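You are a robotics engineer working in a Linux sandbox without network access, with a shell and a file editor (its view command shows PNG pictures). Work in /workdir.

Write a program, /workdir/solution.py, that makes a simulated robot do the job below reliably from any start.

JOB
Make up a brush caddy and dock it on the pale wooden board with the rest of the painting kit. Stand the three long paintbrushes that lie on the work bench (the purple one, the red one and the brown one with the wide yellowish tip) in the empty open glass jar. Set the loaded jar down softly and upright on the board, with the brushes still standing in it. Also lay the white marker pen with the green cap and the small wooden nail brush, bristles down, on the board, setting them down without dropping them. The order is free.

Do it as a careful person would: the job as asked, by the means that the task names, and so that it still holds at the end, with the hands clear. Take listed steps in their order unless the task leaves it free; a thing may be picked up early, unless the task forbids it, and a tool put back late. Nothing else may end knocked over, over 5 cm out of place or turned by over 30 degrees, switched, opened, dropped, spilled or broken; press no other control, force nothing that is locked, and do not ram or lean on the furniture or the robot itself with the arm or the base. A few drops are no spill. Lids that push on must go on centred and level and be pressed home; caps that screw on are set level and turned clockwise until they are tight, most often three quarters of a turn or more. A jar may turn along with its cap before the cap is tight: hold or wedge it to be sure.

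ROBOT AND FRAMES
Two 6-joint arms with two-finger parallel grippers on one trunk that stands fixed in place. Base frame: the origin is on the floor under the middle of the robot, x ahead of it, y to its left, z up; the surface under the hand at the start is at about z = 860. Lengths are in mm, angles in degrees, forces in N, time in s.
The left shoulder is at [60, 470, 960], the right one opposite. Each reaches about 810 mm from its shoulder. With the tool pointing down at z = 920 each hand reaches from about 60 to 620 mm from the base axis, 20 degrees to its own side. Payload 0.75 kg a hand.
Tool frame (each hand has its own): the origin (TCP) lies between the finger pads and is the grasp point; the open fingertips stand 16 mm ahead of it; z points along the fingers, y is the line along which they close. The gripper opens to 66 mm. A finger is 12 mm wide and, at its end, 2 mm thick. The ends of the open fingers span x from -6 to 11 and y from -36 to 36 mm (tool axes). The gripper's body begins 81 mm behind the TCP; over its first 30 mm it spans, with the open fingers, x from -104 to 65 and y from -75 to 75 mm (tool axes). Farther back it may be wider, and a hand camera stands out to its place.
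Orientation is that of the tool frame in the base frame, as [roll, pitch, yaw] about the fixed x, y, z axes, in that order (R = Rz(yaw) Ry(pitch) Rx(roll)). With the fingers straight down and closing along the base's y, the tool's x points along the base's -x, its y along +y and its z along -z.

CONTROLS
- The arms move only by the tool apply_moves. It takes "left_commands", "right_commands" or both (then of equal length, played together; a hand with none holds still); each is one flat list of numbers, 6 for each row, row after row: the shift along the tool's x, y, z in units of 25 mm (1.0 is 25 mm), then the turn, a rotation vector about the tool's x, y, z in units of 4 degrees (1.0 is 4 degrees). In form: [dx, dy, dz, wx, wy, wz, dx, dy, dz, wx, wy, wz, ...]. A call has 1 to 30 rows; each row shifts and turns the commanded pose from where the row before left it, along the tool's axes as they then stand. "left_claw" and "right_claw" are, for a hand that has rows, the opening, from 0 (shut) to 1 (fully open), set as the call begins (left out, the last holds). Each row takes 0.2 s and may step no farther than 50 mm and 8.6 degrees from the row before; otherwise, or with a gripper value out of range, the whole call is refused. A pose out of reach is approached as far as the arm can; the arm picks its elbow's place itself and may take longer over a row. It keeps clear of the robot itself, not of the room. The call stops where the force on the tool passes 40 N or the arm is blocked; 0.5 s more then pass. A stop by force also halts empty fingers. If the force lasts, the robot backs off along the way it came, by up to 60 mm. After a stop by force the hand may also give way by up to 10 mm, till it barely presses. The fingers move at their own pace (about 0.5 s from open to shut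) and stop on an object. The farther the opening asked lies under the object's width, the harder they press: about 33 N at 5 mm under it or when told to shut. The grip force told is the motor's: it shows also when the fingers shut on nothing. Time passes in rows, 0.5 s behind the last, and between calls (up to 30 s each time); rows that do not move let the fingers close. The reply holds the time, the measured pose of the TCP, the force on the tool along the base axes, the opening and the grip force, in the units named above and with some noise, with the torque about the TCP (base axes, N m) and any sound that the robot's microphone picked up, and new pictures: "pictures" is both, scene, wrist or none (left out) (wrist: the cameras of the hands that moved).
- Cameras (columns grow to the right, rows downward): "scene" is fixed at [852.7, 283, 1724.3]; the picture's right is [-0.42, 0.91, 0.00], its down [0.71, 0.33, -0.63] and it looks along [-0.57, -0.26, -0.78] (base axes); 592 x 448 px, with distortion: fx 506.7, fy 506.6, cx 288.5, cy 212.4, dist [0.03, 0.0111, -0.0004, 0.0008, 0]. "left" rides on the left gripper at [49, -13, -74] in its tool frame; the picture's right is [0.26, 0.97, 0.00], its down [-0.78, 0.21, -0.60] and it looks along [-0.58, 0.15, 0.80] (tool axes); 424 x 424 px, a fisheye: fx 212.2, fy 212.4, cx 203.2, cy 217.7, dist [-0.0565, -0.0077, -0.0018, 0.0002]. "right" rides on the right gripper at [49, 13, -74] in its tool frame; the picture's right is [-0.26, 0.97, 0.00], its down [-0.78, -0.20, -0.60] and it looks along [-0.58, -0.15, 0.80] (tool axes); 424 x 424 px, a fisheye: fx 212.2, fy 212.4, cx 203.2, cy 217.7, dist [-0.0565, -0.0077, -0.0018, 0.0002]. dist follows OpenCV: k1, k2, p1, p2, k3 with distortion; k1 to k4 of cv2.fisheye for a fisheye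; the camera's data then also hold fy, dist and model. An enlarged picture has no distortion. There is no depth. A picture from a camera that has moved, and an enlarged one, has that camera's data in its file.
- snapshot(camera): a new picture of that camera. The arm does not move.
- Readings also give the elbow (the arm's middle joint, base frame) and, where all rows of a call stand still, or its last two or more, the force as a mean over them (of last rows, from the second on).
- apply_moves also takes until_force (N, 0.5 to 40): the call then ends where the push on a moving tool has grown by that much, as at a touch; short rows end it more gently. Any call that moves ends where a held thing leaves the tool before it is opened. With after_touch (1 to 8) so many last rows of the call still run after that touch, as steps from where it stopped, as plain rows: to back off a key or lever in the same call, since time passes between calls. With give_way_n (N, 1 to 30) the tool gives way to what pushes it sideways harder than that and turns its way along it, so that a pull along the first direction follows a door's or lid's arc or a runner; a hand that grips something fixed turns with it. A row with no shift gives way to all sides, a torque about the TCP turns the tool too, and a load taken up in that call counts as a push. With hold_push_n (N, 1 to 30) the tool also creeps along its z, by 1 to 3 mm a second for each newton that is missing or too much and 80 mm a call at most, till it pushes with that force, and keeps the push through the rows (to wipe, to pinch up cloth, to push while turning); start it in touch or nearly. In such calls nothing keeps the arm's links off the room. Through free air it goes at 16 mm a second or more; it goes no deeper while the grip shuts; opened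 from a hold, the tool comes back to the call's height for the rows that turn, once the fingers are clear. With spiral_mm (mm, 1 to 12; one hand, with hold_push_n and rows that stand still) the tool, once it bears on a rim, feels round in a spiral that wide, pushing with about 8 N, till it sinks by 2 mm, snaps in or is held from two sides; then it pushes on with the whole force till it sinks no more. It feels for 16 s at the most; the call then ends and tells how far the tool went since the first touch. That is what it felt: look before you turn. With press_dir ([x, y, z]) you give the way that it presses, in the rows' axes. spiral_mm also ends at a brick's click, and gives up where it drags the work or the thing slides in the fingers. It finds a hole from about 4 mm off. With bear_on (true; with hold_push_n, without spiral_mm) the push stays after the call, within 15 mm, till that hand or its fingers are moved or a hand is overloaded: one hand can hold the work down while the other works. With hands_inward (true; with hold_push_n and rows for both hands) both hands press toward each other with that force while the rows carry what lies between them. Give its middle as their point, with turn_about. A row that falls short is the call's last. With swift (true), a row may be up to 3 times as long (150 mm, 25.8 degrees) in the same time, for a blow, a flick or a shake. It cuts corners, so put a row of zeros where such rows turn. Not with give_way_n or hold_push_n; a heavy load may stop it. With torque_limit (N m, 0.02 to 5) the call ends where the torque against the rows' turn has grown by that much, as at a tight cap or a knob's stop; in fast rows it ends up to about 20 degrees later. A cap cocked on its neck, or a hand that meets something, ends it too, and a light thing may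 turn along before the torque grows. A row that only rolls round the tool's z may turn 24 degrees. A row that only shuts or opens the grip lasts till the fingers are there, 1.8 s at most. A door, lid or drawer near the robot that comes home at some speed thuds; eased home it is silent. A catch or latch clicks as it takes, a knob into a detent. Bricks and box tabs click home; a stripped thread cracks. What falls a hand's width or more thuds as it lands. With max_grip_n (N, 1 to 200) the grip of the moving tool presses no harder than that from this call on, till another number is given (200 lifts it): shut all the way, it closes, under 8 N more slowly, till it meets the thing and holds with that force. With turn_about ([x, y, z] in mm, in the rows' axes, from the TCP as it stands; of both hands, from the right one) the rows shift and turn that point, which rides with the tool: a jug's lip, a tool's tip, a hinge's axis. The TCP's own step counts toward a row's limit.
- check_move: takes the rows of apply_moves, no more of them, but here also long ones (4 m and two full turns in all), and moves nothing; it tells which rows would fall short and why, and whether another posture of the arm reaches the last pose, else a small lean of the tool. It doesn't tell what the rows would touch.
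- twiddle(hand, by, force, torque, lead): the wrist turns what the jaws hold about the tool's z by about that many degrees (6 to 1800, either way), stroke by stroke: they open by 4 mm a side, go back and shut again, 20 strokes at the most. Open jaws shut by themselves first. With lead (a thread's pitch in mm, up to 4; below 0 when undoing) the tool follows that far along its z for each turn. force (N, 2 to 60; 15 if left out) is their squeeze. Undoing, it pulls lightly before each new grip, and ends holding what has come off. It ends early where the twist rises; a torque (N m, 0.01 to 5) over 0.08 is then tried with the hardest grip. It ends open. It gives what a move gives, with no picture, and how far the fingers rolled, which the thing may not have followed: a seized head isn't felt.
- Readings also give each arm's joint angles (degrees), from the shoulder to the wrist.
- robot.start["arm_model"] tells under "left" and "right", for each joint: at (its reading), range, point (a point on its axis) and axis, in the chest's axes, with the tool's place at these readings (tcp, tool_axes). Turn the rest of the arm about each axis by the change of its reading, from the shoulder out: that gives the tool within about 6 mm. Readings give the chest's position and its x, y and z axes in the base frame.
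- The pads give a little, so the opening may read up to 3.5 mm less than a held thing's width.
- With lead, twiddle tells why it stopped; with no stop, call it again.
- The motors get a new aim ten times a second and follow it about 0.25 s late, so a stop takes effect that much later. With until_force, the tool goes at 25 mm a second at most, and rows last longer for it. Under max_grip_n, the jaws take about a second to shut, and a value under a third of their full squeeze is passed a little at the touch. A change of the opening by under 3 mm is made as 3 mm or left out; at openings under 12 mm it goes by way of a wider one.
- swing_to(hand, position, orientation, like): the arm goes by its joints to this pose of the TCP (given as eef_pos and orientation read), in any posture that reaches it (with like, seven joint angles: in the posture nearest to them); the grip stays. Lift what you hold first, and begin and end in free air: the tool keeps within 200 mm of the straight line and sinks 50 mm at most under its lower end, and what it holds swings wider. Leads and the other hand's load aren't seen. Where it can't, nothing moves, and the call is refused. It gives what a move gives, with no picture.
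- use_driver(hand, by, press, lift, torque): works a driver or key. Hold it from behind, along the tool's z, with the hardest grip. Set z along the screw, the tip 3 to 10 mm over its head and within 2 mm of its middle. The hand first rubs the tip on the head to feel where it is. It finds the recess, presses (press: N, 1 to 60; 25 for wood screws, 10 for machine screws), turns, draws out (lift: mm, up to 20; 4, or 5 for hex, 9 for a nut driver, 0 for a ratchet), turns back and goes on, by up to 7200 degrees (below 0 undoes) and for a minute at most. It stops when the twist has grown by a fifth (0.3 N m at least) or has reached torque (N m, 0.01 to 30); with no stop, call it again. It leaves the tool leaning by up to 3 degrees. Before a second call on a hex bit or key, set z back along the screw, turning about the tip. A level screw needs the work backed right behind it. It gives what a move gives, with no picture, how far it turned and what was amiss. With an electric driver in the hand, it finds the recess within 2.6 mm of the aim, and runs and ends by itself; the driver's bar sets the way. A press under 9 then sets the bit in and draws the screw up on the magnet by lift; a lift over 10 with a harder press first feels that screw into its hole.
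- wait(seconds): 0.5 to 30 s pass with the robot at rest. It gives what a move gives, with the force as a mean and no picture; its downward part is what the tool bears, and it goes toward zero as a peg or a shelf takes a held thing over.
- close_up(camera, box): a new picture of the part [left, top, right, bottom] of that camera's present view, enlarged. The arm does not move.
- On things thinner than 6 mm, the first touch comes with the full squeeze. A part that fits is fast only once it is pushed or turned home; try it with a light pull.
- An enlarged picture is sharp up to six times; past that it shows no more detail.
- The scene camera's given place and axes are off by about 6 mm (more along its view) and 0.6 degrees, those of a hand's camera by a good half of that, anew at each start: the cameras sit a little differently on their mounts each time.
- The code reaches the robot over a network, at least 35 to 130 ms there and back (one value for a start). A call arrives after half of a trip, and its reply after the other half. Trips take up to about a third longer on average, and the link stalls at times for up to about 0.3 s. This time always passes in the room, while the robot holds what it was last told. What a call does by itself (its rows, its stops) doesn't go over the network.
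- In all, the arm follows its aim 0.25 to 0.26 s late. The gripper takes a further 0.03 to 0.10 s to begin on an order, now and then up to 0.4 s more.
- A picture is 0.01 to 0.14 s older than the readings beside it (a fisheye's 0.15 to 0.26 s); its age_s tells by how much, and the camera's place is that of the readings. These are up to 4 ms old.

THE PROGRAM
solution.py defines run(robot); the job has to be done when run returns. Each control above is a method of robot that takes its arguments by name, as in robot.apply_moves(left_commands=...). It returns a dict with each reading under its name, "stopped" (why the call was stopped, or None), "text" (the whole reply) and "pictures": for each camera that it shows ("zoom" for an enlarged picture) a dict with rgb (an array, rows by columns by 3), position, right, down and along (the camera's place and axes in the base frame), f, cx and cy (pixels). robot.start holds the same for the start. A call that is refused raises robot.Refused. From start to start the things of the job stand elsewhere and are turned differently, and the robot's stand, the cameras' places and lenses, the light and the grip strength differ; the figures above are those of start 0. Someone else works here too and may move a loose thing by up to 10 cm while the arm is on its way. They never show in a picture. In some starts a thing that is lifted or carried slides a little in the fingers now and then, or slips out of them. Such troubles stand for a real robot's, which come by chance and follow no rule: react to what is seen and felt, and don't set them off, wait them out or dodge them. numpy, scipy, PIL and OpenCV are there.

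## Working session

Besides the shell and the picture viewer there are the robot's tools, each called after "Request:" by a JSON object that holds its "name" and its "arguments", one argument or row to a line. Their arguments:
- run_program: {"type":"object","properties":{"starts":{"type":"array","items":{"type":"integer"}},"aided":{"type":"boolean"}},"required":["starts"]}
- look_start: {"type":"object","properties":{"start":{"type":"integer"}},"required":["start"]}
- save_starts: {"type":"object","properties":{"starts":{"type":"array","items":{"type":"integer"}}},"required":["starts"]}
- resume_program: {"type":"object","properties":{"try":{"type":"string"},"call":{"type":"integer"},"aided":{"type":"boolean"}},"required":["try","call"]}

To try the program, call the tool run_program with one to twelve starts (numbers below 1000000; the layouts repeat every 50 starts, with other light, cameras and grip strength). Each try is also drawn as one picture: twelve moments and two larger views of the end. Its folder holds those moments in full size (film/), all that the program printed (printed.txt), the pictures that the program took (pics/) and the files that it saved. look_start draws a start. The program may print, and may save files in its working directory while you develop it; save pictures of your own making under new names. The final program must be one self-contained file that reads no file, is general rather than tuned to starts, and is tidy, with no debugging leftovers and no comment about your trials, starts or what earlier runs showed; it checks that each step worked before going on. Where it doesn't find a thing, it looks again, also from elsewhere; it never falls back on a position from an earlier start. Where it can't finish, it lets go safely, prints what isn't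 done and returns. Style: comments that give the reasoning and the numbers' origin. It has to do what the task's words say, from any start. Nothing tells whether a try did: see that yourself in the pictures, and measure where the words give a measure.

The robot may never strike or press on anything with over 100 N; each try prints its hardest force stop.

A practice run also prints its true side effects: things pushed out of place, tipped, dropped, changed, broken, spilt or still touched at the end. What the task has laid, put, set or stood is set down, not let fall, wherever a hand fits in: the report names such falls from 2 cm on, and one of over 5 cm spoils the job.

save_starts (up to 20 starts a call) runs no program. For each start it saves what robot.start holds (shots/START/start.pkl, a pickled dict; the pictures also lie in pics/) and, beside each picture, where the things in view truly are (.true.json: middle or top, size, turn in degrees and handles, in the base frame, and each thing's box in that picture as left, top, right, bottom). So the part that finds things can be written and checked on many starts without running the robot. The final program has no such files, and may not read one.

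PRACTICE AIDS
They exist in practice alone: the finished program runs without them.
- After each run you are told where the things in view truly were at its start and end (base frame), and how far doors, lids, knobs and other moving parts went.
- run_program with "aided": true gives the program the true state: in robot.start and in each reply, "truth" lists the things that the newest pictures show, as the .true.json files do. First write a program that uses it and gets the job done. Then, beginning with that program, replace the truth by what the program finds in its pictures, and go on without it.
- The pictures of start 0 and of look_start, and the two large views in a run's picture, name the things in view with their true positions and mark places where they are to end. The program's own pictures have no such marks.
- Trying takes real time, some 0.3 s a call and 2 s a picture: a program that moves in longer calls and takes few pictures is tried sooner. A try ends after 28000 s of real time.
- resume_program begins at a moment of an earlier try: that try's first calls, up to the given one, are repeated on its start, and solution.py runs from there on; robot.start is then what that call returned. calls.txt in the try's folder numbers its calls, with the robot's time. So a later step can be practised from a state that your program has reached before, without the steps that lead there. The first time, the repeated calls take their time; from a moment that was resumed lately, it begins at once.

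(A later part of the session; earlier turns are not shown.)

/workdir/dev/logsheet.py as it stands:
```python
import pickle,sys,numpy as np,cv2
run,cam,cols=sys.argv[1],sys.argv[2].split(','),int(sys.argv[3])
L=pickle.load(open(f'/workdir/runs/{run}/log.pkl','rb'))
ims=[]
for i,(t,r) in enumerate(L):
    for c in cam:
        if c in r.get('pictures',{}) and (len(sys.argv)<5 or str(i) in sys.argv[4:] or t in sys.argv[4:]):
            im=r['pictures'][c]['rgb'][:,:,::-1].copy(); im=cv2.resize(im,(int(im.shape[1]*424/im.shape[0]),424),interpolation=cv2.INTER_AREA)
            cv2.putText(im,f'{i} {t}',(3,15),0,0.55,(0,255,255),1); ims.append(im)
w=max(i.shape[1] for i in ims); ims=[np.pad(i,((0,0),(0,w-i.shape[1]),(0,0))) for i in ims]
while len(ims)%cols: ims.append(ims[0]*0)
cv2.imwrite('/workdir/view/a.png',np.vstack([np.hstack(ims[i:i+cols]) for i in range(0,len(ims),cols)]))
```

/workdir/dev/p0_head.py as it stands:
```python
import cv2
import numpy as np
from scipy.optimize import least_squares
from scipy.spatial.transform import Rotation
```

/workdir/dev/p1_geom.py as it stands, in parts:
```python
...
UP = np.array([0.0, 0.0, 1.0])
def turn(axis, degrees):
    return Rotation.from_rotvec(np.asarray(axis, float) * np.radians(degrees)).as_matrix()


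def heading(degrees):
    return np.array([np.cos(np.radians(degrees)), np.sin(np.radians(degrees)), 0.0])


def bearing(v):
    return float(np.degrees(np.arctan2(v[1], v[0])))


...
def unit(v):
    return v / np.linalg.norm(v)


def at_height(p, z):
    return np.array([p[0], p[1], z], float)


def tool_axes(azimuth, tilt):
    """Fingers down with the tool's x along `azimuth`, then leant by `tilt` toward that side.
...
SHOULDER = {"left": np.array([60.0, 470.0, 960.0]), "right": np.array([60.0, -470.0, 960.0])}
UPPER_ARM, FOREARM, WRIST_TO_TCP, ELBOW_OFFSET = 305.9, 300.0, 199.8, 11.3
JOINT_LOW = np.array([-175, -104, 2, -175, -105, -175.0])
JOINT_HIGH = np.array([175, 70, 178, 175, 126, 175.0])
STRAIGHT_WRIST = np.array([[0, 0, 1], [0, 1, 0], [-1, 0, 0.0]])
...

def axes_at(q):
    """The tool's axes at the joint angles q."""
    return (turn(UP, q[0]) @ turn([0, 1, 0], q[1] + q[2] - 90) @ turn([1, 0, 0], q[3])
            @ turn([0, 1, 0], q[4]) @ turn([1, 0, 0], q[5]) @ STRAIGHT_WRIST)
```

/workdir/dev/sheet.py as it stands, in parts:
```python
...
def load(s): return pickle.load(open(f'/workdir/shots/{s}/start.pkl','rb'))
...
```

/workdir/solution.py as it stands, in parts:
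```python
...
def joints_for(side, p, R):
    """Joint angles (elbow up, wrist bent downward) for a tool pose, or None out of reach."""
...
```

View /workdir/view/a.png

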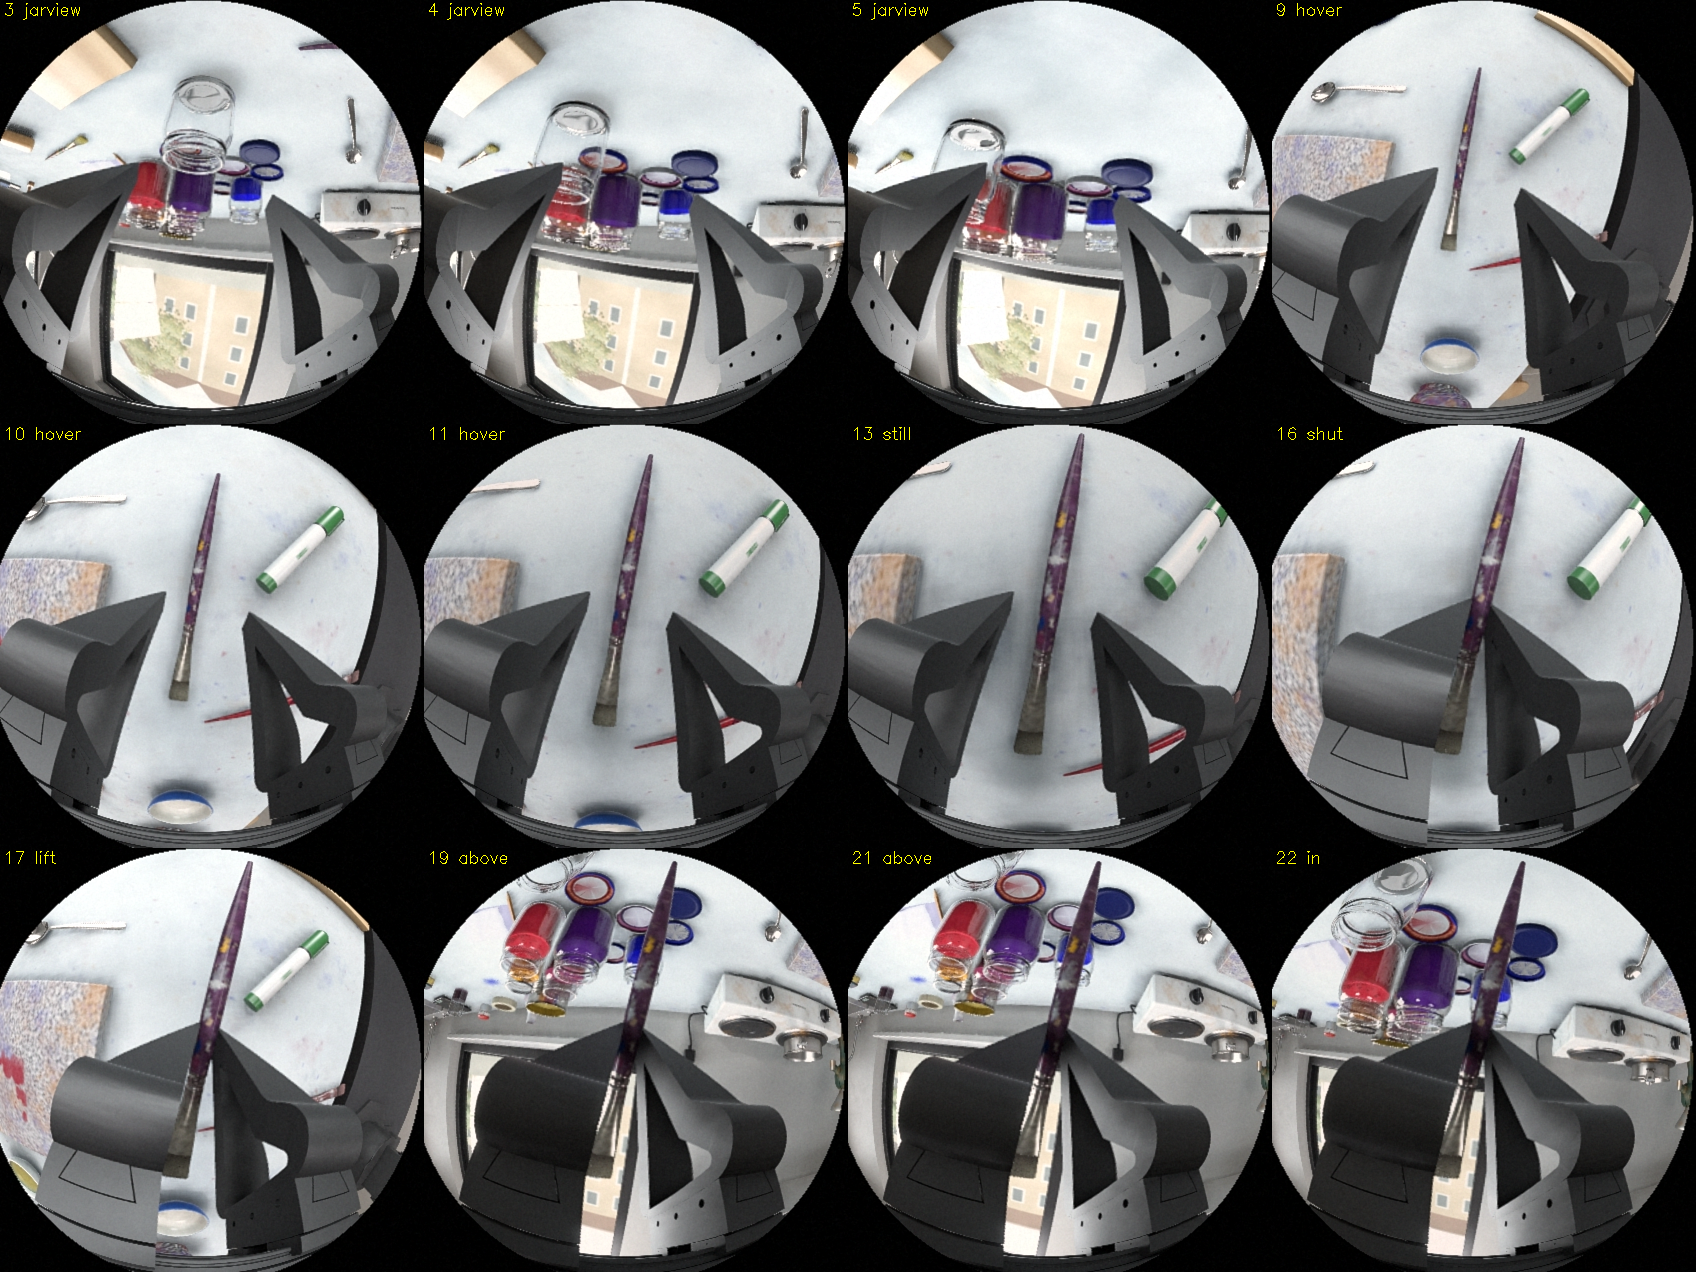

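```bash
cd /workdir; cat > /tmp/lag.py <<'E'
import sys,re,pickle; sys.path.insert(0,'/workdir/runs/004_start0')
from solution import *
np.set_printoptions(precision=2,suppress=True,linewidth=200)
L=pickle.load(open('/workdir/runs/004_start0/log.pkl','rb'))
lines=[l for l in open('/workdir/runs/004_start0/printed.txt') if ' aim [' in l]
M=[(t,r) for t,r in L[1:] if 't' in r]
prev={}
for i,(l,(t,r)) in enumerate(zip(lines,M)):
    v=[np.array(x.split(),float) for x in re.findall(r'\[([^\]]*)\]',l)[:3]]
    s='left' if np.allclose(np.array(r['left_eef_pos'])-v[1],v[0],atol=.2) else 'right'
    p=np.array(r[s+'_eef_pos']);R=Rotation.from_euler('xyz',r[s+'_orientation'],degrees=True).as_matrix()
    q=joints_for(s,p,R); qc=joints_for(s,v[0],Rotation.from_rotvec(-np.radians(v[2])).as_matrix()@R)
    if qc is None or q is None: continue
    if s in prev and i<40: print(t.ljust(8),s[0],'moved',(q-prev[s]).round(0),'  lag',qc-q)
    prev[s]=q
E
python3 /tmp/lag.py
```

```text
jarview  l moved [-33.  29.   4.  -0. -78.   6.]   lag [-0.47  0.59 -1.02  0.54 -0.09 -0.49]
jarview  l moved [-0.  9. -4. -0. -5.  0.]   lag [-0.43  0.75 -1.37  0.77  0.11 -0.78]
jarview  l moved [-0.  6. -3.  0. -2. -0.]   lag [-0.33  0.35 -1.18  0.11  0.34 -0.11]
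back     l moved [ -0. -19.   8.  -0.  11.   0.]   lag [-0.35 -1.5   0.19  0.6   0.79 -0.59]
hover    l moved [ 34.   9. -10. -26.  42. -94.]   lag [-0.2   0.44 -0.84  0.29  0.4  -0.6 ]
hover    l moved [-0.  4.  6. -2. -9.  4.]   lag [ 0.04  0.81  0.27  0.16 -0.36  0.35]
hover    l moved [-0.  3.  3. -2. -6.  4.]   lag [ 0.08  0.56  0.3   0.21 -0.2   0.16]
touch    l moved [ 0.  3.  2. -3. -4.  4.]   lag [-0.12  2.3   1.19 -0.29 -2.51  1.47]
still    l moved [-0. -0. -0.  1.  1. -1.]   lag [-0.28  0.35 -0.65  0.85  0.08 -0.9 ]
shut     l moved [-0.  0. -0.  0.  0. -0.]   lag [-0.24  0.34 -0.56  0.64 -0.16 -0.72]
shut     l moved [ 0. -0. -0.  0.  0.  0.]   lag [-0.26  0.35 -0.55  0.63 -0.18 -0.72]
lift     l moved [ 0. -7. -9.  5. 15. -9.]   lag [-0.65 -1.05 -1.16  0.44 -0.02 -1.09]
lift     l moved [  0.  -3. -16.   2.  16.  -8.]   lag [-0.74 -1.26 -1.24  0.52  0.35 -0.99]
above    l moved [-40.  13. -16.  50. -38.  65.]   lag [-0.01  1.29 -1.96  0.1   0.25  0.47]
above    l moved [-1.  1.  0.  2. -1. -2.]   lag [-0.05  1.34 -1.06  0.05  0.28  0.13]
in       l moved [ -1.   0.  13.   8.  -9. -11.]   lag [ 0.12 -0.42 -0.07 -0.33 -0.6   0.39]
bottom   l moved [ -1.   0.   9.  10.  -7. -12.]   lag [-0.    0.06  0.12 -0.24 -0.41 -0.13]
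still    l moved [-0.  0.  0.  0.  0. -0.]   lag [ 0.05  0.07  0.03 -0.56 -0.36  0.18]
open     l moved [-0.  0.  0. -0.  0. -0.]   lag [ 0.08  0.05 -0.07 -0.16 -0.47  0.2 ]
open     l moved [-0. -0.  0.  0. -0. -0.]   lag [ 0.09  0.07 -0.16 -0.25 -0.43  0.32]
away     l moved [ -4. -12.   7.  -2.   6.   1.]   lag [ 0.09 -0.96  0.21 -0.09 -0.51  0.14]
park     l moved [ 46. -36.   6. -43.  66.  53.]   lag [-0.76  0.04 -0.3   0.33 -0.01 -0.49]
hover    l moved [-33.  -2.  28.  24. -37. 114.]   lag [ 0.06  0.96 -0.09  0.14 -0.53  0.24]
hover    l moved [  0.   4.   9.   3. -13.  -6.]   lag [-0.1   2.09 -0.57  0.26 -0.31 -0.5 ]
hover    l moved [-0.  5.  4.  4. -8. -6.]   lag [-0.06  2.09 -0.52  0.23 -0.33 -0.38]
touch    l moved [-0.  6.  3.  7. -8. -9.]   lag [ 0.18  4.8   0.48  2.37 -3.19 -2.59]
still    l moved [ 0.  0. -0. -0.  0. -0.]   lag [ 0.49  0.64 -1.03 -2.24  1.09  3.57]
shut     l moved [ 0. -0.  0. -0. -0.  1.]   lag [ 0.45  0.64 -1.1  -1.99  1.26  2.97]
shut     l moved [ 0. -0. -0. -0.  0.  0.]   lag [ 0.43  0.65 -1.07 -1.97  1.25  2.93]
lift     l moved [  0. -13. -11. -12.  21.  18.]   lag [ 0.39  0.54 -2.39 -0.82  2.05  1.76]
lift     l moved [  0.  -4. -17.  -3.  19.   9.]   lag [ 0.16  1.13 -2.44 -0.33  1.68  1.1 ]
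above    l moved [  -7.   50.  -50.    5.  -32. -152.]   lag [ 0.35  2.33 -3.41 -2.3   1.23  2.11]
above    l moved [-1.  1.  2.  3. -3. -4.]   lag [ 0.31  1.92 -1.61 -2.45  0.85  2.24]
in       l moved [ -1.   0.  13.   9.  -9. -12.]   lag [ 0.12  0.59 -1.38 -2.93  0.49  2.88]
bottom   l moved [-1.  0.  6.  8. -5. -9.]   lag [ 0.07  1.24  1.06  0.23 -1.04 -0.99]
still    l moved [ 0. -0. -1. -2.  1.  2.]   lag [ 0.19  0.26 -0.21 -2.2   0.18  1.99]
open     l moved [ 0. -0.  0.  0. -0. -0.]   lag [ 0.17  0.29 -0.26 -2.39  0.31  2.2 ]
open     l moved [ 0.  0. -0. -0.  0.  0.]   lag [ 0.16  0.26 -0.18 -2.32  0.28  2.11]
```

```bash
cd /workdir; python3 - <<'E'
s=open('dev/p1_geom.py').read()
i=s.index('def axes_at(q):')
s=s[:i]+'''def pose_at(side, q):
    """The tool's place and axes at the joint angles q."""
    waist = turn(UP, q[0])
    upper = waist @ turn([0, 1, 0], q[1] + ELBOW_OFFSET - 90)
    fore = waist @ turn([0, 1, 0], q[1] + q[2] - 90)
    R = fore @ turn([1, 0, 0], q[3]) @ turn([0, 1, 0], q[4]) @ turn([1, 0, 0], q[5]) @ STRAIGHT_WRIST
    return SHOULDER[side] + UPPER_ARM * upper[:, 0] + FOREARM * fore[:, 0] + WRIST_TO_TCP * R[:, 2], R


def reachable(side, p, R):
    """Joints for a pose that lies well inside every limit, else None.

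    The wrist stays bent by 14 degrees or more: near straight, a small step of the
    tool takes a half turn of the forearm. The elbow stays 15 degrees short of stretched."""
    q = joints_for(side, p, R)
    if q is None or np.any(q < JOINT_LOW + 4) or np.any(q > JOINT_HIGH - 3) or q[4] < 14 or q[2] < 26:
        return None
    return q

'''
open('dev/p1_geom.py','w').write(s)
E
cat > dev/p3_arm.py <<'E'
# ---------------------------------------------------------------------- arms

class Trouble(Exception):
    """A step did not work; whoever catches this looks again and retries."""


# Friction holds each joint this many degrees short of its command, on the side it
# comes from (half the gap between the two ways of reaching one pose).
JOINT_LAG = np.array([0.15, 0.8, 0.65, 0.3, 0.3, 0.3])
FULL_GAP = 66.0


class Arm:
    """One arm, moved to poses in the base frame with its joints' lag made up for."""

    def __init__(self, robot, side):
        self.robot, self.side = robot, side
        self.lag = np.zeros(6)          # command minus reading, joint by joint
        self.read(robot.start)

    def read(self, reply):
        self.reply = reply
        self.p = np.array(reply[self.side + "_eef_pos"], float)
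        self.R = Rotation.from_euler("xyz", reply[self.side + "_orientation"], degrees=True).as_matrix()
        self.gap = reply[self.side + "_finger_gap"]
        self.q = joints_for(self.side, self.p, self.R)

    def send(self, rows, gap=None, look=None, **options):
        if gap is not None:
            options[self.side + "_claw"] = float(np.clip(gap / FULL_GAP, 0, 1))
        if look:
            options["pictures"] = look
        options[self.side + "_commands"] = [float(v) for row in rows for v in row]
        self.read(self.robot.apply_moves(**options))

    def route(self, start, p, R, step):
        """Joint angles along a straight line of the TCP; None if part of it is out of reach.

        A wide turn follows the wrist's own joints, which keeps them off their limits."""
        p0, R0 = pose_at(self.side, start)
        end = joints_for(self.side, p, R)
        if end is None:
            return None
        swing = Rotation.from_matrix(R0.T @ R).as_rotvec()
        wide = np.linalg.norm(swing) > 0.4 or abs(end[3] + end[5] - start[3] - start[5]) > 90
        if wide:
            axes = [pose_at(self.side, start + (end - start) * t)[1] for t in np.linspace(0, 1, 9)]
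            arc = 8 * max(Rotation.from_matrix(a.T @ b).magnitude() for a, b in zip(axes, axes[1:]))
        else:
            arc = np.linalg.norm(swing)
        # 6.5 of the 8.6 degrees that a row may turn: the rest is for the lag's share.
        count = int(max(1, np.ceil(np.linalg.norm(p - p0) / step), np.ceil(np.degrees(arc) / 6.5)))
        path = []
        for t in np.arange(1, count + 1) / count:
            Rt = (pose_at(self.side, start + (end - start) * t)[1] if wide
                  else R0 @ Rotation.from_rotvec(swing * t).as_matrix())
            q = joints_for(self.side, p0 + (p - p0) * t, Rt)
            if q is None or np.any(q < JOINT_LOW) or np.any(q > JOINT_HIGH):
                return None
            path.append(q)
        return path

    def follow(self, path, gap=None, look=None, **options):
        """Run through joint angles, each commanded beyond its aim by the joint's lag."""
        start, before, lag = self.q, self.q, self.lag
        p0, R0 = pose_at(self.side, self.q + lag)
        rows = []
        for q in path:
            # A joint that is to move by 0.1 degree or more needs its whole lag ahead of it.
            weight = np.minimum(np.abs(q - before) / 0.1, 1)
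            lag = lag * (1 - weight) + JOINT_LAG * np.sign(q - before) * weight
            p1, R1 = pose_at(self.side, q + lag)
            swing = np.degrees(Rotation.from_matrix(R0.T @ R1).as_rotvec())
            parts = int(np.ceil(max(np.linalg.norm(p1 - p0) / 49, np.linalg.norm(swing) / 8.5, 1e-3)))
            for _ in range(parts):
                rows.append(np.concatenate([R0.T @ (p1 - p0) / parts / 25, swing / parts / 4]))
                R0 = R0 @ Rotation.from_rotvec(np.radians(swing) / parts).as_matrix()
            p0, before = p1, q
        if look:
            rows.append(np.zeros(6))    # a hand camera's picture is up to 0.26 s old
        for first in range(0, len(rows), 30):
            self.send(rows[first:first + 30], gap, look if first + 30 >= len(rows) else None, **options)
            if self.reply["stopped"]:
                self.lag = np.zeros(6)  # a stop takes the command back to where the tool got
                return False
        # A joint that has just travelled sits at the edge of its friction band.
        travelled = np.abs(self.q - start) > 1.5
        self.lag = np.where(travelled, lag, np.clip(path[-1] + lag - self.q, -JOINT_LAG, JOINT_LAG))
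        return True

    def go(self, p, R=None, step=35, within=None, **options):
        """Move straight to a pose; with `within`, correct till the reading is that near (mm)."""
        R = self.R if R is None else R
        for _ in range(4):
            path = self.route(self.q, np.asarray(p, float), R, step)
            if path is None:
                raise Trouble("the %s hand cannot get to %s" % (self.side, np.round(p)))
            if not self.follow(path, **options):
                return False
            if within is None or np.linalg.norm(self.p - p) < within:
                break
        return True

    def grip(self, gap, rows=3, **options):
        self.send([np.zeros(6)] * rows, gap, **options)

E
cat > dev/dbg.py <<'E'
import pickle
LOG=[]
TAG=['']
class Logged:
    def __init__(s,robot): s._r=robot; s.start=robot.start; s.Refused=robot.Refused; LOG.append(('start',robot.start))
    def __getattr__(s,n):
        f=getattr(s._r,n)
        def g(**k):
            r=f(**k); r['call']=(n,{a:b for a,b in k.items() if 'commands' not in a}); LOG.append((TAG[0],r)); return r
        return g
def save(): pickle.dump(LOG,open('log.pkl','wb'))
def truth(r): return {t['name']:t for t in r['truth']}
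def zoom(robot,P,w,tag):
    c=robot.start['pictures']['scene']; d=np.array(P)-c['position']
    u,v=c['cx']+c['f']*(d@c['right'])/(d@c['along']),c['cy']+c['f']*(d@c['down'])/(d@c['along'])
    TAG[0]=tag
    return robot.close_up(camera='scene',box=[int(u-w),int(v-w*.75),int(u+w),int(v+w*.75)])
def show(r,n):
    t=truth(r).get(n); print('   ',n,t and (t['centre'],t['yaw'],t['tilt'],t['foot_top_z'])); return t
def mv(a,p,R=None,tag='',**k):
    TAG[0]=tag; n=len(LOG); R=a.R if R is None else R; p=np.array(p,float); ok=a.go(p,R,**k)
    print(len(LOG)-1,tag,a.side[0],'calls',len(LOG)-n,'p',p.round(0),'err',(a.p-p).round(1),'dq',(a.q-joints_for(a.side,p,R)).round(2),'q',a.q.round(0),'gap',a.gap,'' if ok else 'STOP')
    return a.reply
E
cat > /tmp/run.py <<'E'
def run(robot):
    try: job(Logged(robot))
    finally: save()
def job(robot):
    np.set_printoptions(suppress=True,linewidth=200)
    A={s:Arm(robot,s) for s in('left','right')}
    mv(A['right'],[260,-450,1120],tool_axes(180,0))
    a=A['left']; D=tool_axes(180,0)
    for p in [[400,200,1100],[400,200,1020],[400,200,1060],[400,200,1020],[430,200,1020],[400,200,1020],[400,230,1020],[400,200,1020],[403,200,1020],[403,203,1020],[400,200,1023],[400,200,1020],
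              [280,330,1020],[280,330,970],[280,330,1020],[320,330,1020],[280,330,1020],[500,150,1040],[500,150,1000],[500,150,1040],[500,120,1040],[500,150,1040]]:
        mv(a,p,D)
    R=tool_axes(160,-45)
    for p in [[420,100,1060],[440,93,1040],[460,86,1020],[460,90,1020],[462,86,1022],[420,100,1060]]: mv(a,p,R)
    c=robot.start['pictures']['scene']
    # gripper seen square on from three sides
    P=np.array([400,150,1060.]); v=unit(P-c['position']); s=unit(np.cross(v,UP)); u=np.cross(s,v)
    for name,R in [('x',np.column_stack([v,np.cross(-u,v),-u])),('y',np.column_stack([s,np.cross(-u,s),-u])),('y',np.column_stack([-s,np.cross(-u,-s),-u]))]:
        print(name,joints_for('left',P,R))
        try:
            mv(a,P,R,within=1); zoom(robot,P-R[:,2]*90,120,name)
        except Trouble as e: print(e)
E
cat dev/p0_head.py dev/p1_geom.py dev/p3_arm.py dev/dbg.py /tmp/run.py > solution.py
```

```text
(no output)
```

Request:
{"name": "run_program", "arguments": {
  "starts": [10]
}}

```text
start 10: the program crashed; ended at 19 s after 18 calls; force stops 0; side effects: none; picture: runs/005_start10/film.png
truly, at the start (base frame, mm): purple flat brush middle [467.0, 246.0, 865.0], turned -91.0 degrees; open empty jar middle [498.0, -40.0, 903.0], turned -166.0 degrees; red flat brush middle [269.0, 285.0, 865.0], turned 104.0 degrees; wide bristle brush middle [477.0, -313.0, 865.0], turned 97.0 degrees; birch painting panel middle [341.0, -89.0, 869.0], turned 88.0 degrees; marker pen middle [394.0, 226.0, 869.0], turned -102.0 degrees; nail brush middle [277.0, -244.0, 877.0], turned 10.0 degrees; red pigment jar middle [632.0, -133.0, 917.0], turned -90.0 degrees; red-stained jar lid middle [597.0, -38.0, 865.0], turned 90.0 degrees; navy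 jar lid middle [634.0, 81.0, 865.0], turned -90.0 degrees
truly, at the end (base frame, mm): purple flat brush middle [467.0, 246.0, 865.0], turned -91.0 degrees; open empty jar middle [498.0, -40.0, 903.0], turned -166.0 degrees; red flat brush middle [269.0, 285.0, 865.0], turned 104.0 degrees; wide bristle brush middle [477.0, -313.0, 865.0], turned 97.0 degrees; birch painting panel middle [341.0, -89.0, 869.0], turned 88.0 degrees; marker pen middle [394.0, 226.0, 869.0], turned -102.0 degrees; nail brush middle [277.0, -244.0, 877.0], turned 10.0 degrees; weighing dish middle [400.0, 540.0, 875.0], turned -90.0 degrees; porcelain muller middle [535.0, 560.0, 911.0], turned -90.0 degrees; granite grinding slab middle [615.0, 385.0, 870.0], turned -87.0 degrees; pigment spoon middle [600.0, 225.0, 867.0], turned 5.0 degrees; mortar middle [386.0, 710.0, 905.0], turned -60.0 degrees; pestle middle [357.0, 729.0, 954.0], turned -34.0 degrees; recipe card middle [330.0, -780.0, 860.0], its own corners [[288.0, -719.0, 860.0], [296.0, -846.0, 860.0], [372.0, -841.0, 860.0], [363.0, -714.0, 860.0]], 100% lying open
 400.  200. 1020.] err [ 2.4 -2.3 -4.9] dq [ 0.09  1.21 -0.82 -0.28  0.28 -0.4 ] q [-38.  16.  77.  -0.  87. -39.] gap 66.0 
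8  l calls 1 p [ 400.  230. 1020.] err [-0.7  0.7 -0.4] dq [ 0.09 -0.17  0.31 -0.14 -0.12  0.2 ] q [-35.  11.  83.  -0.  86. -35.] gap 66.0 
9  l calls 1 p [ 400.  200. 1020.] err [-1.7  2.4  5.8] dq [ 0.03 -1.35  0.83  0.17 -0.5   0.03] q [-38.  13.  79.   0.  87. -38.] gap 66.0 
10  l calls 1 p [ 403.  200. 1020.] err [ 0.8 -1.9 -0.3] dq [-0.05  0.54 -0.74 -0.18  0.43  0.46] q [-38.  16.  77.  -0.  88. -38.] gap 66.0 
11  l calls 1 p [ 403.  203. 1020.] err [-0.2  0.4 -6.7] dq [-0.12  0.98 -0.14  0.31  0.54 -0.32] q [-38.  16.  78.   0.  88. -38.] gap 66.0 
12  l calls 1 p [ 400.  200. 1023.] err [ 1.5 -0.4  1.7] dq [ 0.15 -0.17 -0.08 -0.14 -0.38 -0.05] q [-38.  15.  77.  -0.  87. -38.] gap 66.0 
13  l calls 1 p [ 400.  200. 1020.] err [ 0.1  1.1 -1.3] dq [-0.01 -0.13  0.44  0.28 -0.34 -0.02] q [-38.  15.  79.   0.  87. -38.] gap 66.0 
14  l calls 1 p [ 280.  330. 1020.] err [-1.  -0.1  2. ] dq [ 0.03 -0.85  0.36 -0.22 -0.48  0.27] q [-32. -19. 117.  -0.  81. -32.] gap 66.0 
15  l calls 1 p [280. 330. 970.] err [0.5 0.2 0.8] dq [-0.03 -0.16 -0.01  0.17 -0.08 -0.38] q [-32. -16. 124.   0.  71. -33.] gap 66.0 
16  l calls 1 p [ 280.  330. 1020.] err [ 0.5 -1.4  1.2] dq [-0.12  0.3  -0.5  -0.11  0.36 -0.2 ] q [-33. -18. 116.  -0.  82. -33.] gap 66.0 
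17  l calls 1 p [ 320.  330. 1020.] err [ 0.2 -0.1  0.6] dq [ 0.12 -0.18  0.07 -0.17 -0.2   0.24] q [-28. -12. 110.  -0.  81. -28.] gap 66.0 
18  l calls 1 p [ 280.  330. 1020.] err [-0.9  0.2 -1.2] dq [-0.35  0.11  0.14  0.37  0.11 -0.4 ] q [-33. -18. 117.   0.  82. -33.] gap 66.0 
Traceback (most recent call last):
  File "solution.py", line 217, in run
    try: job(Logged(robot))
         ~~~^^^^^^^^^^^^^^^
  File "solution.py", line 226, in job
    mv(a,p,D)
    ~~^^^^^^^
  File "solution.py", line 213, in mv
    TAG[0]=tag; n=len(LOG); R=a.R if R is None else R; p=np.array(p,float); ok=a.go(p,R,**k)
                                                                               ~~~~^^^^^^^^^
  File "solution.py", line 183, in go
    raise Trouble("the %s hand cannot get to %s" % (self.side, np.round(p)))
<run_path>.Trouble: the left hand cannot get to [ 500.  150. 1040.]
```

```bash
cd /workdir; head -7 runs/005_start10/printed.txt | cut -c1-150; sed -i "s/r\['call'\]=(n,{a:b for a,b in k.items() if 'commands' not in a})/r['call']=(n,k)/" dev/dbg.py
cat > /tmp/run.py <<'E'
def run(robot):
    try: job(Logged(robot))
    finally: save()
def job(robot):
    np.set_printoptions(suppress=True,linewidth=200)
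    A={s:Arm(robot,s) for s in('left','right')}
    rng=np.random.default_rng(1)
    mv(A['right'],[260,-450,1120],tool_axes(180,0))
    for side,m in(('left',1),('right',-1)):
        a=A[side]
        for base,R in[([300,330,1000],tool_axes(180,0)),([420,200,1000],tool_axes(180,0)),([490,0,1040],tool_axes(180-25*m,-45)),([330,0,1000],tool_axes(180-25*m,-45))]:
            base=np.array(base,float)*[1,m,1]
            for k in range(9):
                try: mv(a,base+rng.uniform(-1,1,3)*(20 if k<6 else 3),R)
                except Trouble as e: print(e)
        mv(a,[260,450*m,1120],tool_axes(180,0))
    a=A['left']
    c=robot.start['pictures']['scene']
    P=np.array([380,200,1000.]); v=unit(P-c['position']); s=unit(np.cross(v,UP)); u=np.cross(s,v)
    for name,R in [('x',np.column_stack([v,np.cross(-u,v),-u])),('y',np.column_stack([s,np.cross(-u,s),-u])),('y',np.column_stack([-s,np.cross(-u,-s),-u])),('z',np.column_stack([-u,np.cross(-v,-u),-v]))]:
        print(name,joints_for('left',P,R))
        try:
            mv(a,P,R,within=1); zoom(robot,P-R[:,2]*70,120,name)
        except Trouble as e: print(e)
E
cat dev/p0_head.py dev/p1_geom.py dev/p3_arm.py dev/dbg.py /tmp/run.py > solution.py
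```

```text
1  r calls 1 p [ 260. -450. 1120.] err [-2.2 -1.3 -1.5] dq [-1.25 -0.22  0.45  0.96  0.2  -1.33] q [  4. -29. 106.   1. 103.   4.] gap 66.0 
2  l calls 1 p [ 400.  200. 1100.] err [1.2 0.1 1.5] dq [ 0.37  0.36 -0.82 -0.58  0.53  0.13] q [-38.  17.  59.  -1. 104. -38.] gap 66.0 
3  l calls 1 p [ 400.  200. 1020.] err [ -2.8  -1.5 -10.2] dq [-0.19  0.72  0.91 -0.43 -0.45  0.05] q [-39.  16.  79.  -0.  87. -38.] gap 66.0 
4  l calls 1 p [ 400.  200. 1060.] err [ 1.2  0.3 -0.3] dq [-0.05 -0.09  0.19  0.39 -0.43 -0.22] q [-39.  15.  70.   0.  94. -39.] gap 66.0 
5  l calls 1 p [ 400.  200. 1020.] err [-1.   0.8 -0.8] dq [ 0.12 -0.13  0.34 -0.26 -0.04  0.44] q [-38.  15.  78.  -0.  87. -38.] gap 66.0 
6  l calls 1 p [ 430.  200. 1020.] err [-1.1  0.5  6.5] dq [-0.11 -0.72 -0.15  0.19  0.26  0.29] q [-36.  19.  70.   0.  90. -36.] gap 66.0 
7  l calls 1 p [ 400.  200. 1020.] err [ 2.4 -2.3 -4.9] dq [ 0.09  1.21 -0.82 -0.28  0.28 -0.4 ] q [-38.  16.  77.  -0.  87. -39.] gap 66.0 
```

Request:
{"name": "run_program", "arguments": {
  "starts": [15],
  "aided": true
}}

```text
start 15: the program crashed; ended at 82 s after 80 calls; force stops 0; side effects: none; picture: runs/006_start15/film.png
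truly, at the start (base frame, mm): purple flat brush middle [539.0, 157.0, 865.0], turned 80.0 degrees; open empty jar middle [542.0, -42.0, 903.0], turned -130.0 degrees; red flat brush middle [476.0, 249.0, 865.0], turned -98.0 degrees; wide bristle brush middle [555.0, -323.0, 865.0], turned -86.0 degrees; birch painting panel middle [396.0, -22.0, 869.0], turned 92.0 degrees; marker pen middle [331.0, 194.0, 869.0], turned -103.0 degrees; nail brush middle [398.0, -221.0, 877.0], turned 13.0 degrees
truly, at the end (base frame, mm): purple flat brush middle [539.0, 157.0, 865.0], turned 80.0 degrees; open empty jar middle [542.0, -42.0, 903.0], turned -130.0 degrees; red flat brush middle [476.0, 249.0, 865.0], turned -98.0 degrees; wide bristle brush middle [555.0, -323.0, 865.0], turned -86.0 degrees; birch painting panel middle [396.0, -22.0, 869.0], turned 92.0 degrees; marker pen middle [331.0, 194.0, 869.0], turned -103.0 degrees; nail brush middle [398.0, -221.0, 877.0], turned 13.0 degrees; pigment spoon middle [650.0, 225.0, 867.0], turned 5.0 degrees; navy jar lid middle [684.0, 81.0, 865.0], turned -90.0 degrees; granite grinding slab middle [665.0, 385.0, 870.0], turned -87.0 degrees; weighing dish middle [450.0, 540.0, 875.0], turned -90.0 degrees; red-stained jar lid middle [647.0, -38.0, 865.0], turned 90.0 degrees; violet-stained jar lid middle [721.0, 18.0, 865.0], turned 90.0 degrees; blue-stained jar lid middle [755.0, 74.0, 865.0], turned 90.0 degrees; porcelain muller middle [585.0, 560.0, 911.0], turned -90.0 degrees; violet pigment jar middle [720.0, -58.0, 917.0], turned -90.0 degrees
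.9] dq [ 0.01 -0.17 -0.08 -0.06  0.37 -0.15] q [ 72.  20.  89. -46.  47.  72.] gap 65.9 
68  r calls 1 p [328.  -5. 999.] err [ 0.5  0.5 -0.4] dq [-0.16  0.18 -0.39  0.73  0.12 -0.79] q [ 71.  17.  91. -43.  47.  69.] gap 65.9 
69  r calls 1 p [ 315.  -11. 1002.] err [ 1.4 -1.5  0.8] dq [-0.09 -0.12  0.11 -0.36  0.17  0.87] q [ 72.  14.  93. -45.  48.  72.] gap 65.9 
70  r calls 1 p [ 326.   12. 1004.] err [-1.1 -1.9  7.9] dq [ 0.   -1.04  0.17  0.34  0.14 -0.88] q [ 72.  18.  86. -43.  50.  67.] gap 65.9 
71  r calls 1 p [ 344.    9. 1004.] err [ 0.9 -0.6  0.1] dq [-0.08  0.04 -0.08 -0.04  0.15  0.23] q [ 69.  20.  85. -42.  48.  66.] gap 65.9 
72  r calls 1 p [329.   2. 999.] err [-0.   0.7 -7.8] dq [ 0.01  0.69  0.36 -0.37 -0.5   0.66] q [ 71.  18.  90. -44.  47.  70.] gap 65.9 
73  r calls 1 p [ 327.    3. 1000.] err [-0.4  2.6  1. ] dq [ 0.03  0.15 -0.37  0.23 -0.3  -0.32] q [ 71.  18.  89. -43.  48.  69.] gap 65.9 
74  r calls 1 p [ 332.    0. 1001.] err [-0.4  1.4  0.2] dq [-0.02  0.01 -0.07  0.26 -0.37 -0.64] q [ 71.  18.  89. -43.  47.  68.] gap 65.9 
75  r calls 1 p [ 260. -450. 1120.] err [-0.7  2.4  1.9] dq [-1.04 -0.54  0.02  1.79 -0.3  -1.44] q [  5. -29. 106.   2. 103.   4.] gap 65.9 
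x [-35.84128321  -5.60769367 114.28846562 -13.98747997  40.71214774  25.14308671]
79  l calls 4 p [ 380.  200. 1000.] err [0.4 0.8 0.8] dq [ 0.14 -0.17  0.09 -0.1  -0.1   0.05] q [-36.  -6. 114. -14.  41.  25.] gap 65.9 
Traceback (most recent call last):
  File "solution.py", line 217, in run
    try: job(Logged(robot))
         ~~~^^^^^^^^^^^^^^^
  File "solution.py", line 238, in job
    mv(a,P,R,within=1); zoom(robot,P-R[:,2]*70,120,name)
                        ~~~~^^^^^^^^^^^^^^^^^^^^^^^^^^^^
  File "solution.py", line 209, in zoom
    return robot.close_up(camera='scene',box=[int(u-w),int(v-w*.75),int(u+w),int(v+w*.75)])
           ~~~~~~~~~~~~~~^^^^^^^^^^^^^^^^^^^^^^^^^^^^^^^^^^^^^^^^^^^^^^^^^^^^^^^^^^^^^^^^^^
  File "solution.py", line 201, in g
    r=f(**k); r['call']=(n,k); LOG.append((TAG[0],r)); return r
Refused: -7 is not a number from 0 to 448
```

```bash
cd /workdir
cat > /tmp/lag.py <<'E'
import sys,re,pickle
exec(open('/workdir/dev/p0_head.py').read()+open('/workdir/dev/p1_geom.py').read())
np.set_printoptions(precision=2,suppress=True,linewidth=200)
import matplotlib
E
cat > /tmp/lag.py <<'E'
import sys,re,pickle
exec(open('/workdir/dev/p0_head.py').read()+open('/workdir/dev/p1_geom.py').read())
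np.set_printoptions(precision=2,suppress=True,linewidth=200)
L=pickle.load(open('/workdir/runs/006_start15/log.pkl','rb'))
def rd(r,s): return np.array(r[s+'_eef_pos']),Rotation.from_euler('xyz',r[s+'_orientation'],degrees=True).as_matrix()
for s in('left','right'):
    def lags(x):
        p,R=rd(L[0][1],s); p=p+x[:3]; R=Rotation.from_rotvec(np.radians(x[3:6])).as_matrix()@R
        out=[];qp=joints_for(s,*rd(L[0][1],s))
        for t,r in L[1:]:
            k=r['call'][1]
            if s+'_commands' not in k: continue
            for row in np.reshape(k[s+'_commands'],(-1,6)):
                p=p+R@row[:3]*25; R=R@Rotation.from_rotvec(np.radians(row[3:]*4)).as_matrix()
            q=joints_for(s,*rd(r,s)); out.append((joints_for(s,p,R)-q,q-qp,q)); qp=q
        return np.array(out)
    def res(x):
        o=lags(x); m=np.abs(o[:,1])>0.5
        return ((o[:,0]-x[6:12]*np.sign(o[:,1]))*m).ravel()
    f=least_squares(res,np.zeros(12),loss='soft_l1',f_scale=.2); print(s,f.x)
    o=lags(f.x)
    if s=='left':
        for l,d,q in o: print(d[:3],d[4].round(1),' lag',l,' q',q[1:3].round(0))
E
python3 /tmp/lag.py
```

```text
left [ 1.23  0.07 -1.72 -0.16  0.23 -0.04  0.18  1.1   0.54  0.22  0.28  0.26]
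[ 33.4  -32.73  69.5 ] -37.3  lag [ 0.12 -0.94  0.62  0.08 -0.13 -0.07]  q [-14. 121.]
[-2.74  4.2  -7.  ] 2.4  lag [-0.48  0.61 -0.61  0.3   0.68 -0.83]  q [-10. 114.]
[-0.37 -0.83  0.43] 0.9  lag [-0.3  -1.59  0.7   0.36  0.95 -0.26]  q [-11. 114.]
[-0.9  -7.72  6.44] 1.0  lag [-0.34 -1.06  0.44  0.37  0.69 -0.59]  q [-19. 120.]
[ 1.96  2.42 -0.73] -1.7  lag [-0.37  0.93 -0.46  0.38 -0.35 -0.22]  q [-16. 120.]
[-4.5   3.81 -4.19] 0.0  lag [-0.4   0.76 -0.09  0.39 -0.51 -0.25]  q [-13. 115.]
[ 2.23 -2.02  1.53] 1.1  lag [ 0.21 -0.56  0.82  0.42 -0.03  0.36]  q [-15. 117.]
[ 0.78  0.04 -0.53] 0.2  lag [ 0.02  1.17 -0.49  0.37  0.07 -0.13]  q [-15. 116.]
[ 0.36  0.96 -0.46] -0.2  lag [ 0.33  0.99 -0.13  0.11 -0.89  0.16]  q [-14. 116.]
[ -8.86  31.76 -42.59] 10.7  lag [-0.19  1.28 -1.01  0.21  0.07 -0.25]  q [18. 73.]
[ 0.2   2.32 -1.09] -1.4  lag [ 0.26  1.1  -0.7   0.14 -0.56  0.21]  q [21. 72.]
[ 3.   -0.24 -1.08] 1.8  lag [ 0.18 -1.37 -0.47  0.1  -0.1   0.16]  q [20. 71.]
[-2.33 -4.9   9.41] -5.2  lag [-0.5  -1.43  1.17  0.23 -1.18 -0.42]  q [15. 81.]
[ 0.12 -1.26 -0.7 ] 1.9  lag [-0.16 -1.03 -0.5   0.06 -0.2   0.13]  q [14. 80.]
[ 0.12  4.54 -7.72] 2.5  lag [-0.11  1.47 -1.28  0.39  0.29  0.11]  q [19. 72.]
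[0.43 0.21 3.52] -2.5  lag [ 0.19 -0.7   0.71 -0.09 -0.63  0.5 ]  q [19. 76.]
[ 0.64 -0.27  1.43] -0.5  lag [-0.13 -1.57  0.88  0.24 -0.77  0.15]  q [19. 77.]
[-0.02 -0.13 -1.16] 0.2  lag [-0.52  0.36 -0.85  0.65  0.19 -0.51]  q [18. 76.]
[-19.66  15.16 -24.25] -29.1  lag [-0.2   0.72 -0.28  0.26 -0.38 -0.32]  q [34. 52.]
[ 4.87 -2.08  9.63] -6.7  lag [ 0.11 -1.29 -0.46 -0.47 -0.1   0.3 ]  q [32. 61.]
[ -4.51   2.86 -10.64] 7.0  lag [-0.1   0.93 -0.68  0.12 -0.57 -0.23]  q [34. 51.]
[ 3.73 -2.8  11.89] -8.7  lag [ 0.37 -1.49  0.01 -0.5  -0.55  0.64]  q [32. 63.]
[-2.23 -2.32 -2.83] 5.0  lag [ 0.07 -1.74 -0.18  0.17 -0.75 -0.24]  q [29. 60.]
[  1.47   7.68 -11.25] 2.0  lag [ 0.27  1.18 -1.37 -0.33 -0.18  0.48]  q [37. 49.]
[-0.51 -3.75  9.49] -3.8  lag [-0.04 -1.34 -0.4  -0.09 -0.13  0.4 ]  q [33. 58.]
[-0.55 -2.02  1.37] 0.4  lag [ 0.04 -1.28 -0.79 -0.5   0.6   0.46]  q [31. 59.]
[ 0.58 -0.05 -1.43] 0.3  lag [ 0.28  0.95 -1.21 -0.29  0.01  0.18]  q [31. 58.]
[-18.35 -15.03  35.67] -5.1  lag [-0.12 -1.13  0.37  0.15 -0.24 -0.55]  q [16. 94.]
[  1.56   4.21 -12.38] 4.0  lag [ 0.26  0.86 -0.49 -0.35 -0.52  0.04]  q [20. 81.]
[-2.65 -1.3   8.51] -2.8  lag [-0.07 -1.75  1.04  0.47 -0.89 -0.55]  q [19. 90.]
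[ 2.32  0.55 -4.09] -0.1  lag [ 0.17  0.67 -0.27 -0.03 -0.11 -0.26]  q [20. 86.]
[-3.41 -0.47  3.04] 1.9  lag [-0.05 -1.83  1.15  0.31 -0.38 -0.44]  q [19. 89.]
[ 0.89 -3.38  4.11] -2.1  lag [ 0.56 -1.62  0.92 -0.16 -0.99  0.18]  q [16. 93.]
[ 2.2   0.91 -3.28] -0.2  lag [ 0.63  0.75 -0.44 -0.66 -0.9   0.66]  q [17. 90.]
[ 0.43  0.55 -0.15] -0.0  lag [ 0.36  0.91 -0.7  -0.43 -0.04  0.44]  q [17. 89.]
[-0.41  0.3   0.53] 0.4  lag [ 0.04  0.87  0.38 -0.14 -0.32  0.27]  q [17. 90.]
[ 66.55 -46.49  15.86] 55.2  lag [-1.2   0.13 -1.04  0.68  0.34 -0.95]  q [-29. 106.]
[-31.42  23.8    8.69] -61.9  lag [-0.26  1.53 -1.22 -0.16 -0.31  0.47]  q [ -5. 115.]
[-0.28  0.06 -0.46] -0.3  lag [-0.21 -0.51 -1.01 -0.18 -0.19  0.29]  q [ -5. 114.]
[ 0.13 -0.35  0.21] 0.4  lag [-0.14 -0.61  0.09  0.51  0.05 -0.65]  q [ -6. 114.]
[ 0.07 -0.26  0.08] -0.3  lag [-0.37 -0.44 -0.16  0.62 -0.23 -0.71]  q [ -6. 114.]
right [ 0.87 -0.56 -1.69  0.13  0.13  0.11  0.16  1.22  0.51  0.11  0.35  0.05]
```

```bash
cd /workdir; sed -i 's/JOINT_LAG = np.array(\[0.15, 0.8, 0.65, 0.3, 0.3, 0.3\])/JOINT_LAG = np.array([0.18, 1.0, 0.55, 0.2, 0.3, 0.2])/' dev/p3_arm.py
python3 - <<'E'
s=open('/workdir/dev/dbg.py').read()
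s=s.replace("box=[int(u-w),int(v-w*.75),int(u+w),int(v+w*.75)]","box=[max(0,int(u-w)),max(0,int(v-w*.75)),min(592,int(u+w)),min(448,int(v+w*.75))]")
s=s.replace("'dq',(a.q-joints_for(a.side,p,R)).round(2),","")
open('/workdir/dev/dbg.py','w').write(s)
E
cat > dev/probe_phys.py <<'E'
SHAPE=True
def run(robot):
    try: job(Logged(robot))
    finally: save()
def job(robot):
    np.set_printoptions(suppress=True,linewidth=200)
    A={s:Arm(robot,s) for s in('left','right')}
    park={'left':[240,450,1100],'right':[240,-450,1100]}
    for s in A: mv(A[s],park[s],tool_axes(180,0))
    c=robot.start['pictures']['scene']
    if SHAPE:
        a=A['left']
        P=np.array([400,150,1000.]); v=unit(P-c['position']); s=unit(np.cross(v,UP)); u=np.cross(s,v)
        for name,R in [('x',np.column_stack([v,np.cross(-u,v),-u])),('y',np.column_stack([s,np.cross(-u,s),-u])),('y',np.column_stack([-s,np.cross(-u,-s),-u]))]:
            try:
                mv(a,P,R,within=1); zoom(robot,P-R[:,2]*70,110,name)
            except Trouble as e: print(e)
        mv(a,park['left'],tool_axes(180,0))
    def fresh():
        TAG[0]='map'; return truth(robot.snapshot(camera='scene'))
    def jar_now():
        j=at_height(fresh()['open empty jar']['centre'],860); zoom(robot,j+UP*70,70,'jarref'); return j
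    for n,s,half,grip,off in[('purple flat brush','left',103,22,0),('red flat brush','left',97,28,8),('wide bristle brush','right',99.5,15,-8)]:
        a=A[s]
        for k in range(2):
            t=fresh()[n]; e=heading(t['yaw']); g=np.array(t['centre'])+e*grip
            for tilt in(20,10,0,-10):
                R=tool_axes(t['yaw']+180,tilt); p=g-R[:,2]*12
                if reachable(s,p+UP*70,R) is not None: break
            mv(a,p+UP*70,R,tag='hover',look='wrist',gap=36)
        mv(a,p+UP*20,R,tag='hover',look='wrist',within=2)
        mv(a,p-UP*15,R,tag='touch',until_force=6,step=5)
        TAG[0]='open';a.grip(36,1,look='wrist'); TAG[0]='shut'; a.grip(0,4)
        r=mv(a,a.p+UP*60,tag='lift',look='wrist'); show(r,n)
        jar=jar_now(); L=half+grip; mouth=jar+UP*86
        az=bearing(jar-SHOULDER[s])*0.4
        def holding(tip,lean):
            R=tool_axes(az+180,-(90-tilt-lean)); ax=UP*np.cos(np.radians(lean))+heading(az)*np.sin(np.radians(lean))
            return tip+ax*L-R[:,2]*12,R,ax
        mv(a,a.p*[.3,1,0]+[210,0,1060],tool_axes(bearing(R[:,0]),0),tag='up')
        p,R,ax=holding(mouth+UP*25,5)
        r=mv(a,p,R,tag='above',look='both',within=3); t=show(r,n)
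        zoom(robot,jar+UP*70,70,'tipzoom')
        j2=at_height(truth(r)['open empty jar']['centre'],860); 
        tl=np.radians(t['tilt']); tip=np.array(t['centre'])-half*(heading(t['yaw'])*np.cos(tl)+UP*np.sin(tl))
        d=mouth+UP*25-tip+(a.p-p); print('tip error',d.round(1),'jar moved',j2-jar); d=d+j2-jar
        side=heading(az+90)*off
        p,R,ax=holding(mouth+UP*10+d+side,5); mv(a,p,R,tag='above',within=2)
        p,R,ax=holding(mouth-UP*30+d+side-heading(az)*3,12); r=mv(a,p,R,tag='in',step=10,look='both'); show(r,n)
        p,R,ax=holding(jar+UP*12+d+side-heading(az)*17,20); r=mv(a,p,R,tag='in',step=10,look='both'); show(r,n)
        mv(a,p-UP*16,R,tag='bottom',step=4,until_force=5)
        TAG[0]='bottom'; a.grip(0,1,look='both'); show(a.reply,n); show(a.reply,'open empty jar')
        TAG[0]='open'; a.grip(24,4,look='both'); show(a.reply,n)
        r=mv(a,a.p-R[:,2]*70,tag='away',step=15,look='both')
        for m in('purple flat brush','red flat brush','wide bristle brush','open empty jar'): show(r,m)
        zoom(robot,mouth+UP*20,80,'after')
        mv(a,park[s],tool_axes(180,0),tag='park',gap=66)
    a=A['left']; jar=jar_now(); az=bearing(jar-SHOULDER['left'])+22
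    R=tool_axes(az+180,-45)
    for back,up in ((110,40),(70,10),(45,0),(25,0)):
        r=mv(a,jar+UP*(79+up)-R[:,2]*back-heading(az)*5,R,tag='jarview',look='both',within=2)
        TAG[0]='jarwz'; robot.close_up(camera='left',box=[90,30,320,260]); zoom(robot,jar+UP*70,70,'jarhand')
        jar=at_height(truth(r)['open empty jar']['centre'],860)
    r=mv(a,jar+UP*79-heading(az)*5,R,tag='jarat',look='both',step=8); show(r,'open empty jar');zoom(robot,jar+UP*70,70,'jarhand')
    TAG[0]='shut'; a.grip(0,4,look='both'); print(a.gap); show(a.reply,'open empty jar')
    r=mv(a,a.p+UP*32,R,tag='lift',look='both',step=8); show(r,'open empty jar')
    b=np.array(fresh()['birch painting panel']['centre']); R2=tool_axes(bearing(b-SHOULDER['left'])+22+180,-45)
    r=mv(a,at_height(b,a.p[2]),R2,tag='carry',look='both',step=12); show(r,'open empty jar')
    mv(a,a.p-UP*30,R2,tag='down',step=4,until_force=5)
    TAG[0]='down'; a.grip(0,1,look='both'); show(a.reply,'open empty jar')
    TAG[0]='open'; a.grip(66,4); r=mv(a,a.p-R2[:,2]*70,tag='away',step=12,look='both'); show(r,'open empty jar')
    mv(a,park['left'],tool_axes(180,0),tag='park',look='scene');zoom(robot,b+UP*70,90,'end')
E
cat dev/p0_head.py dev/p1_geom.py dev/p3_arm.py dev/dbg.py dev/probe_phys.py > solution.py
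```

```text
(no output)
```

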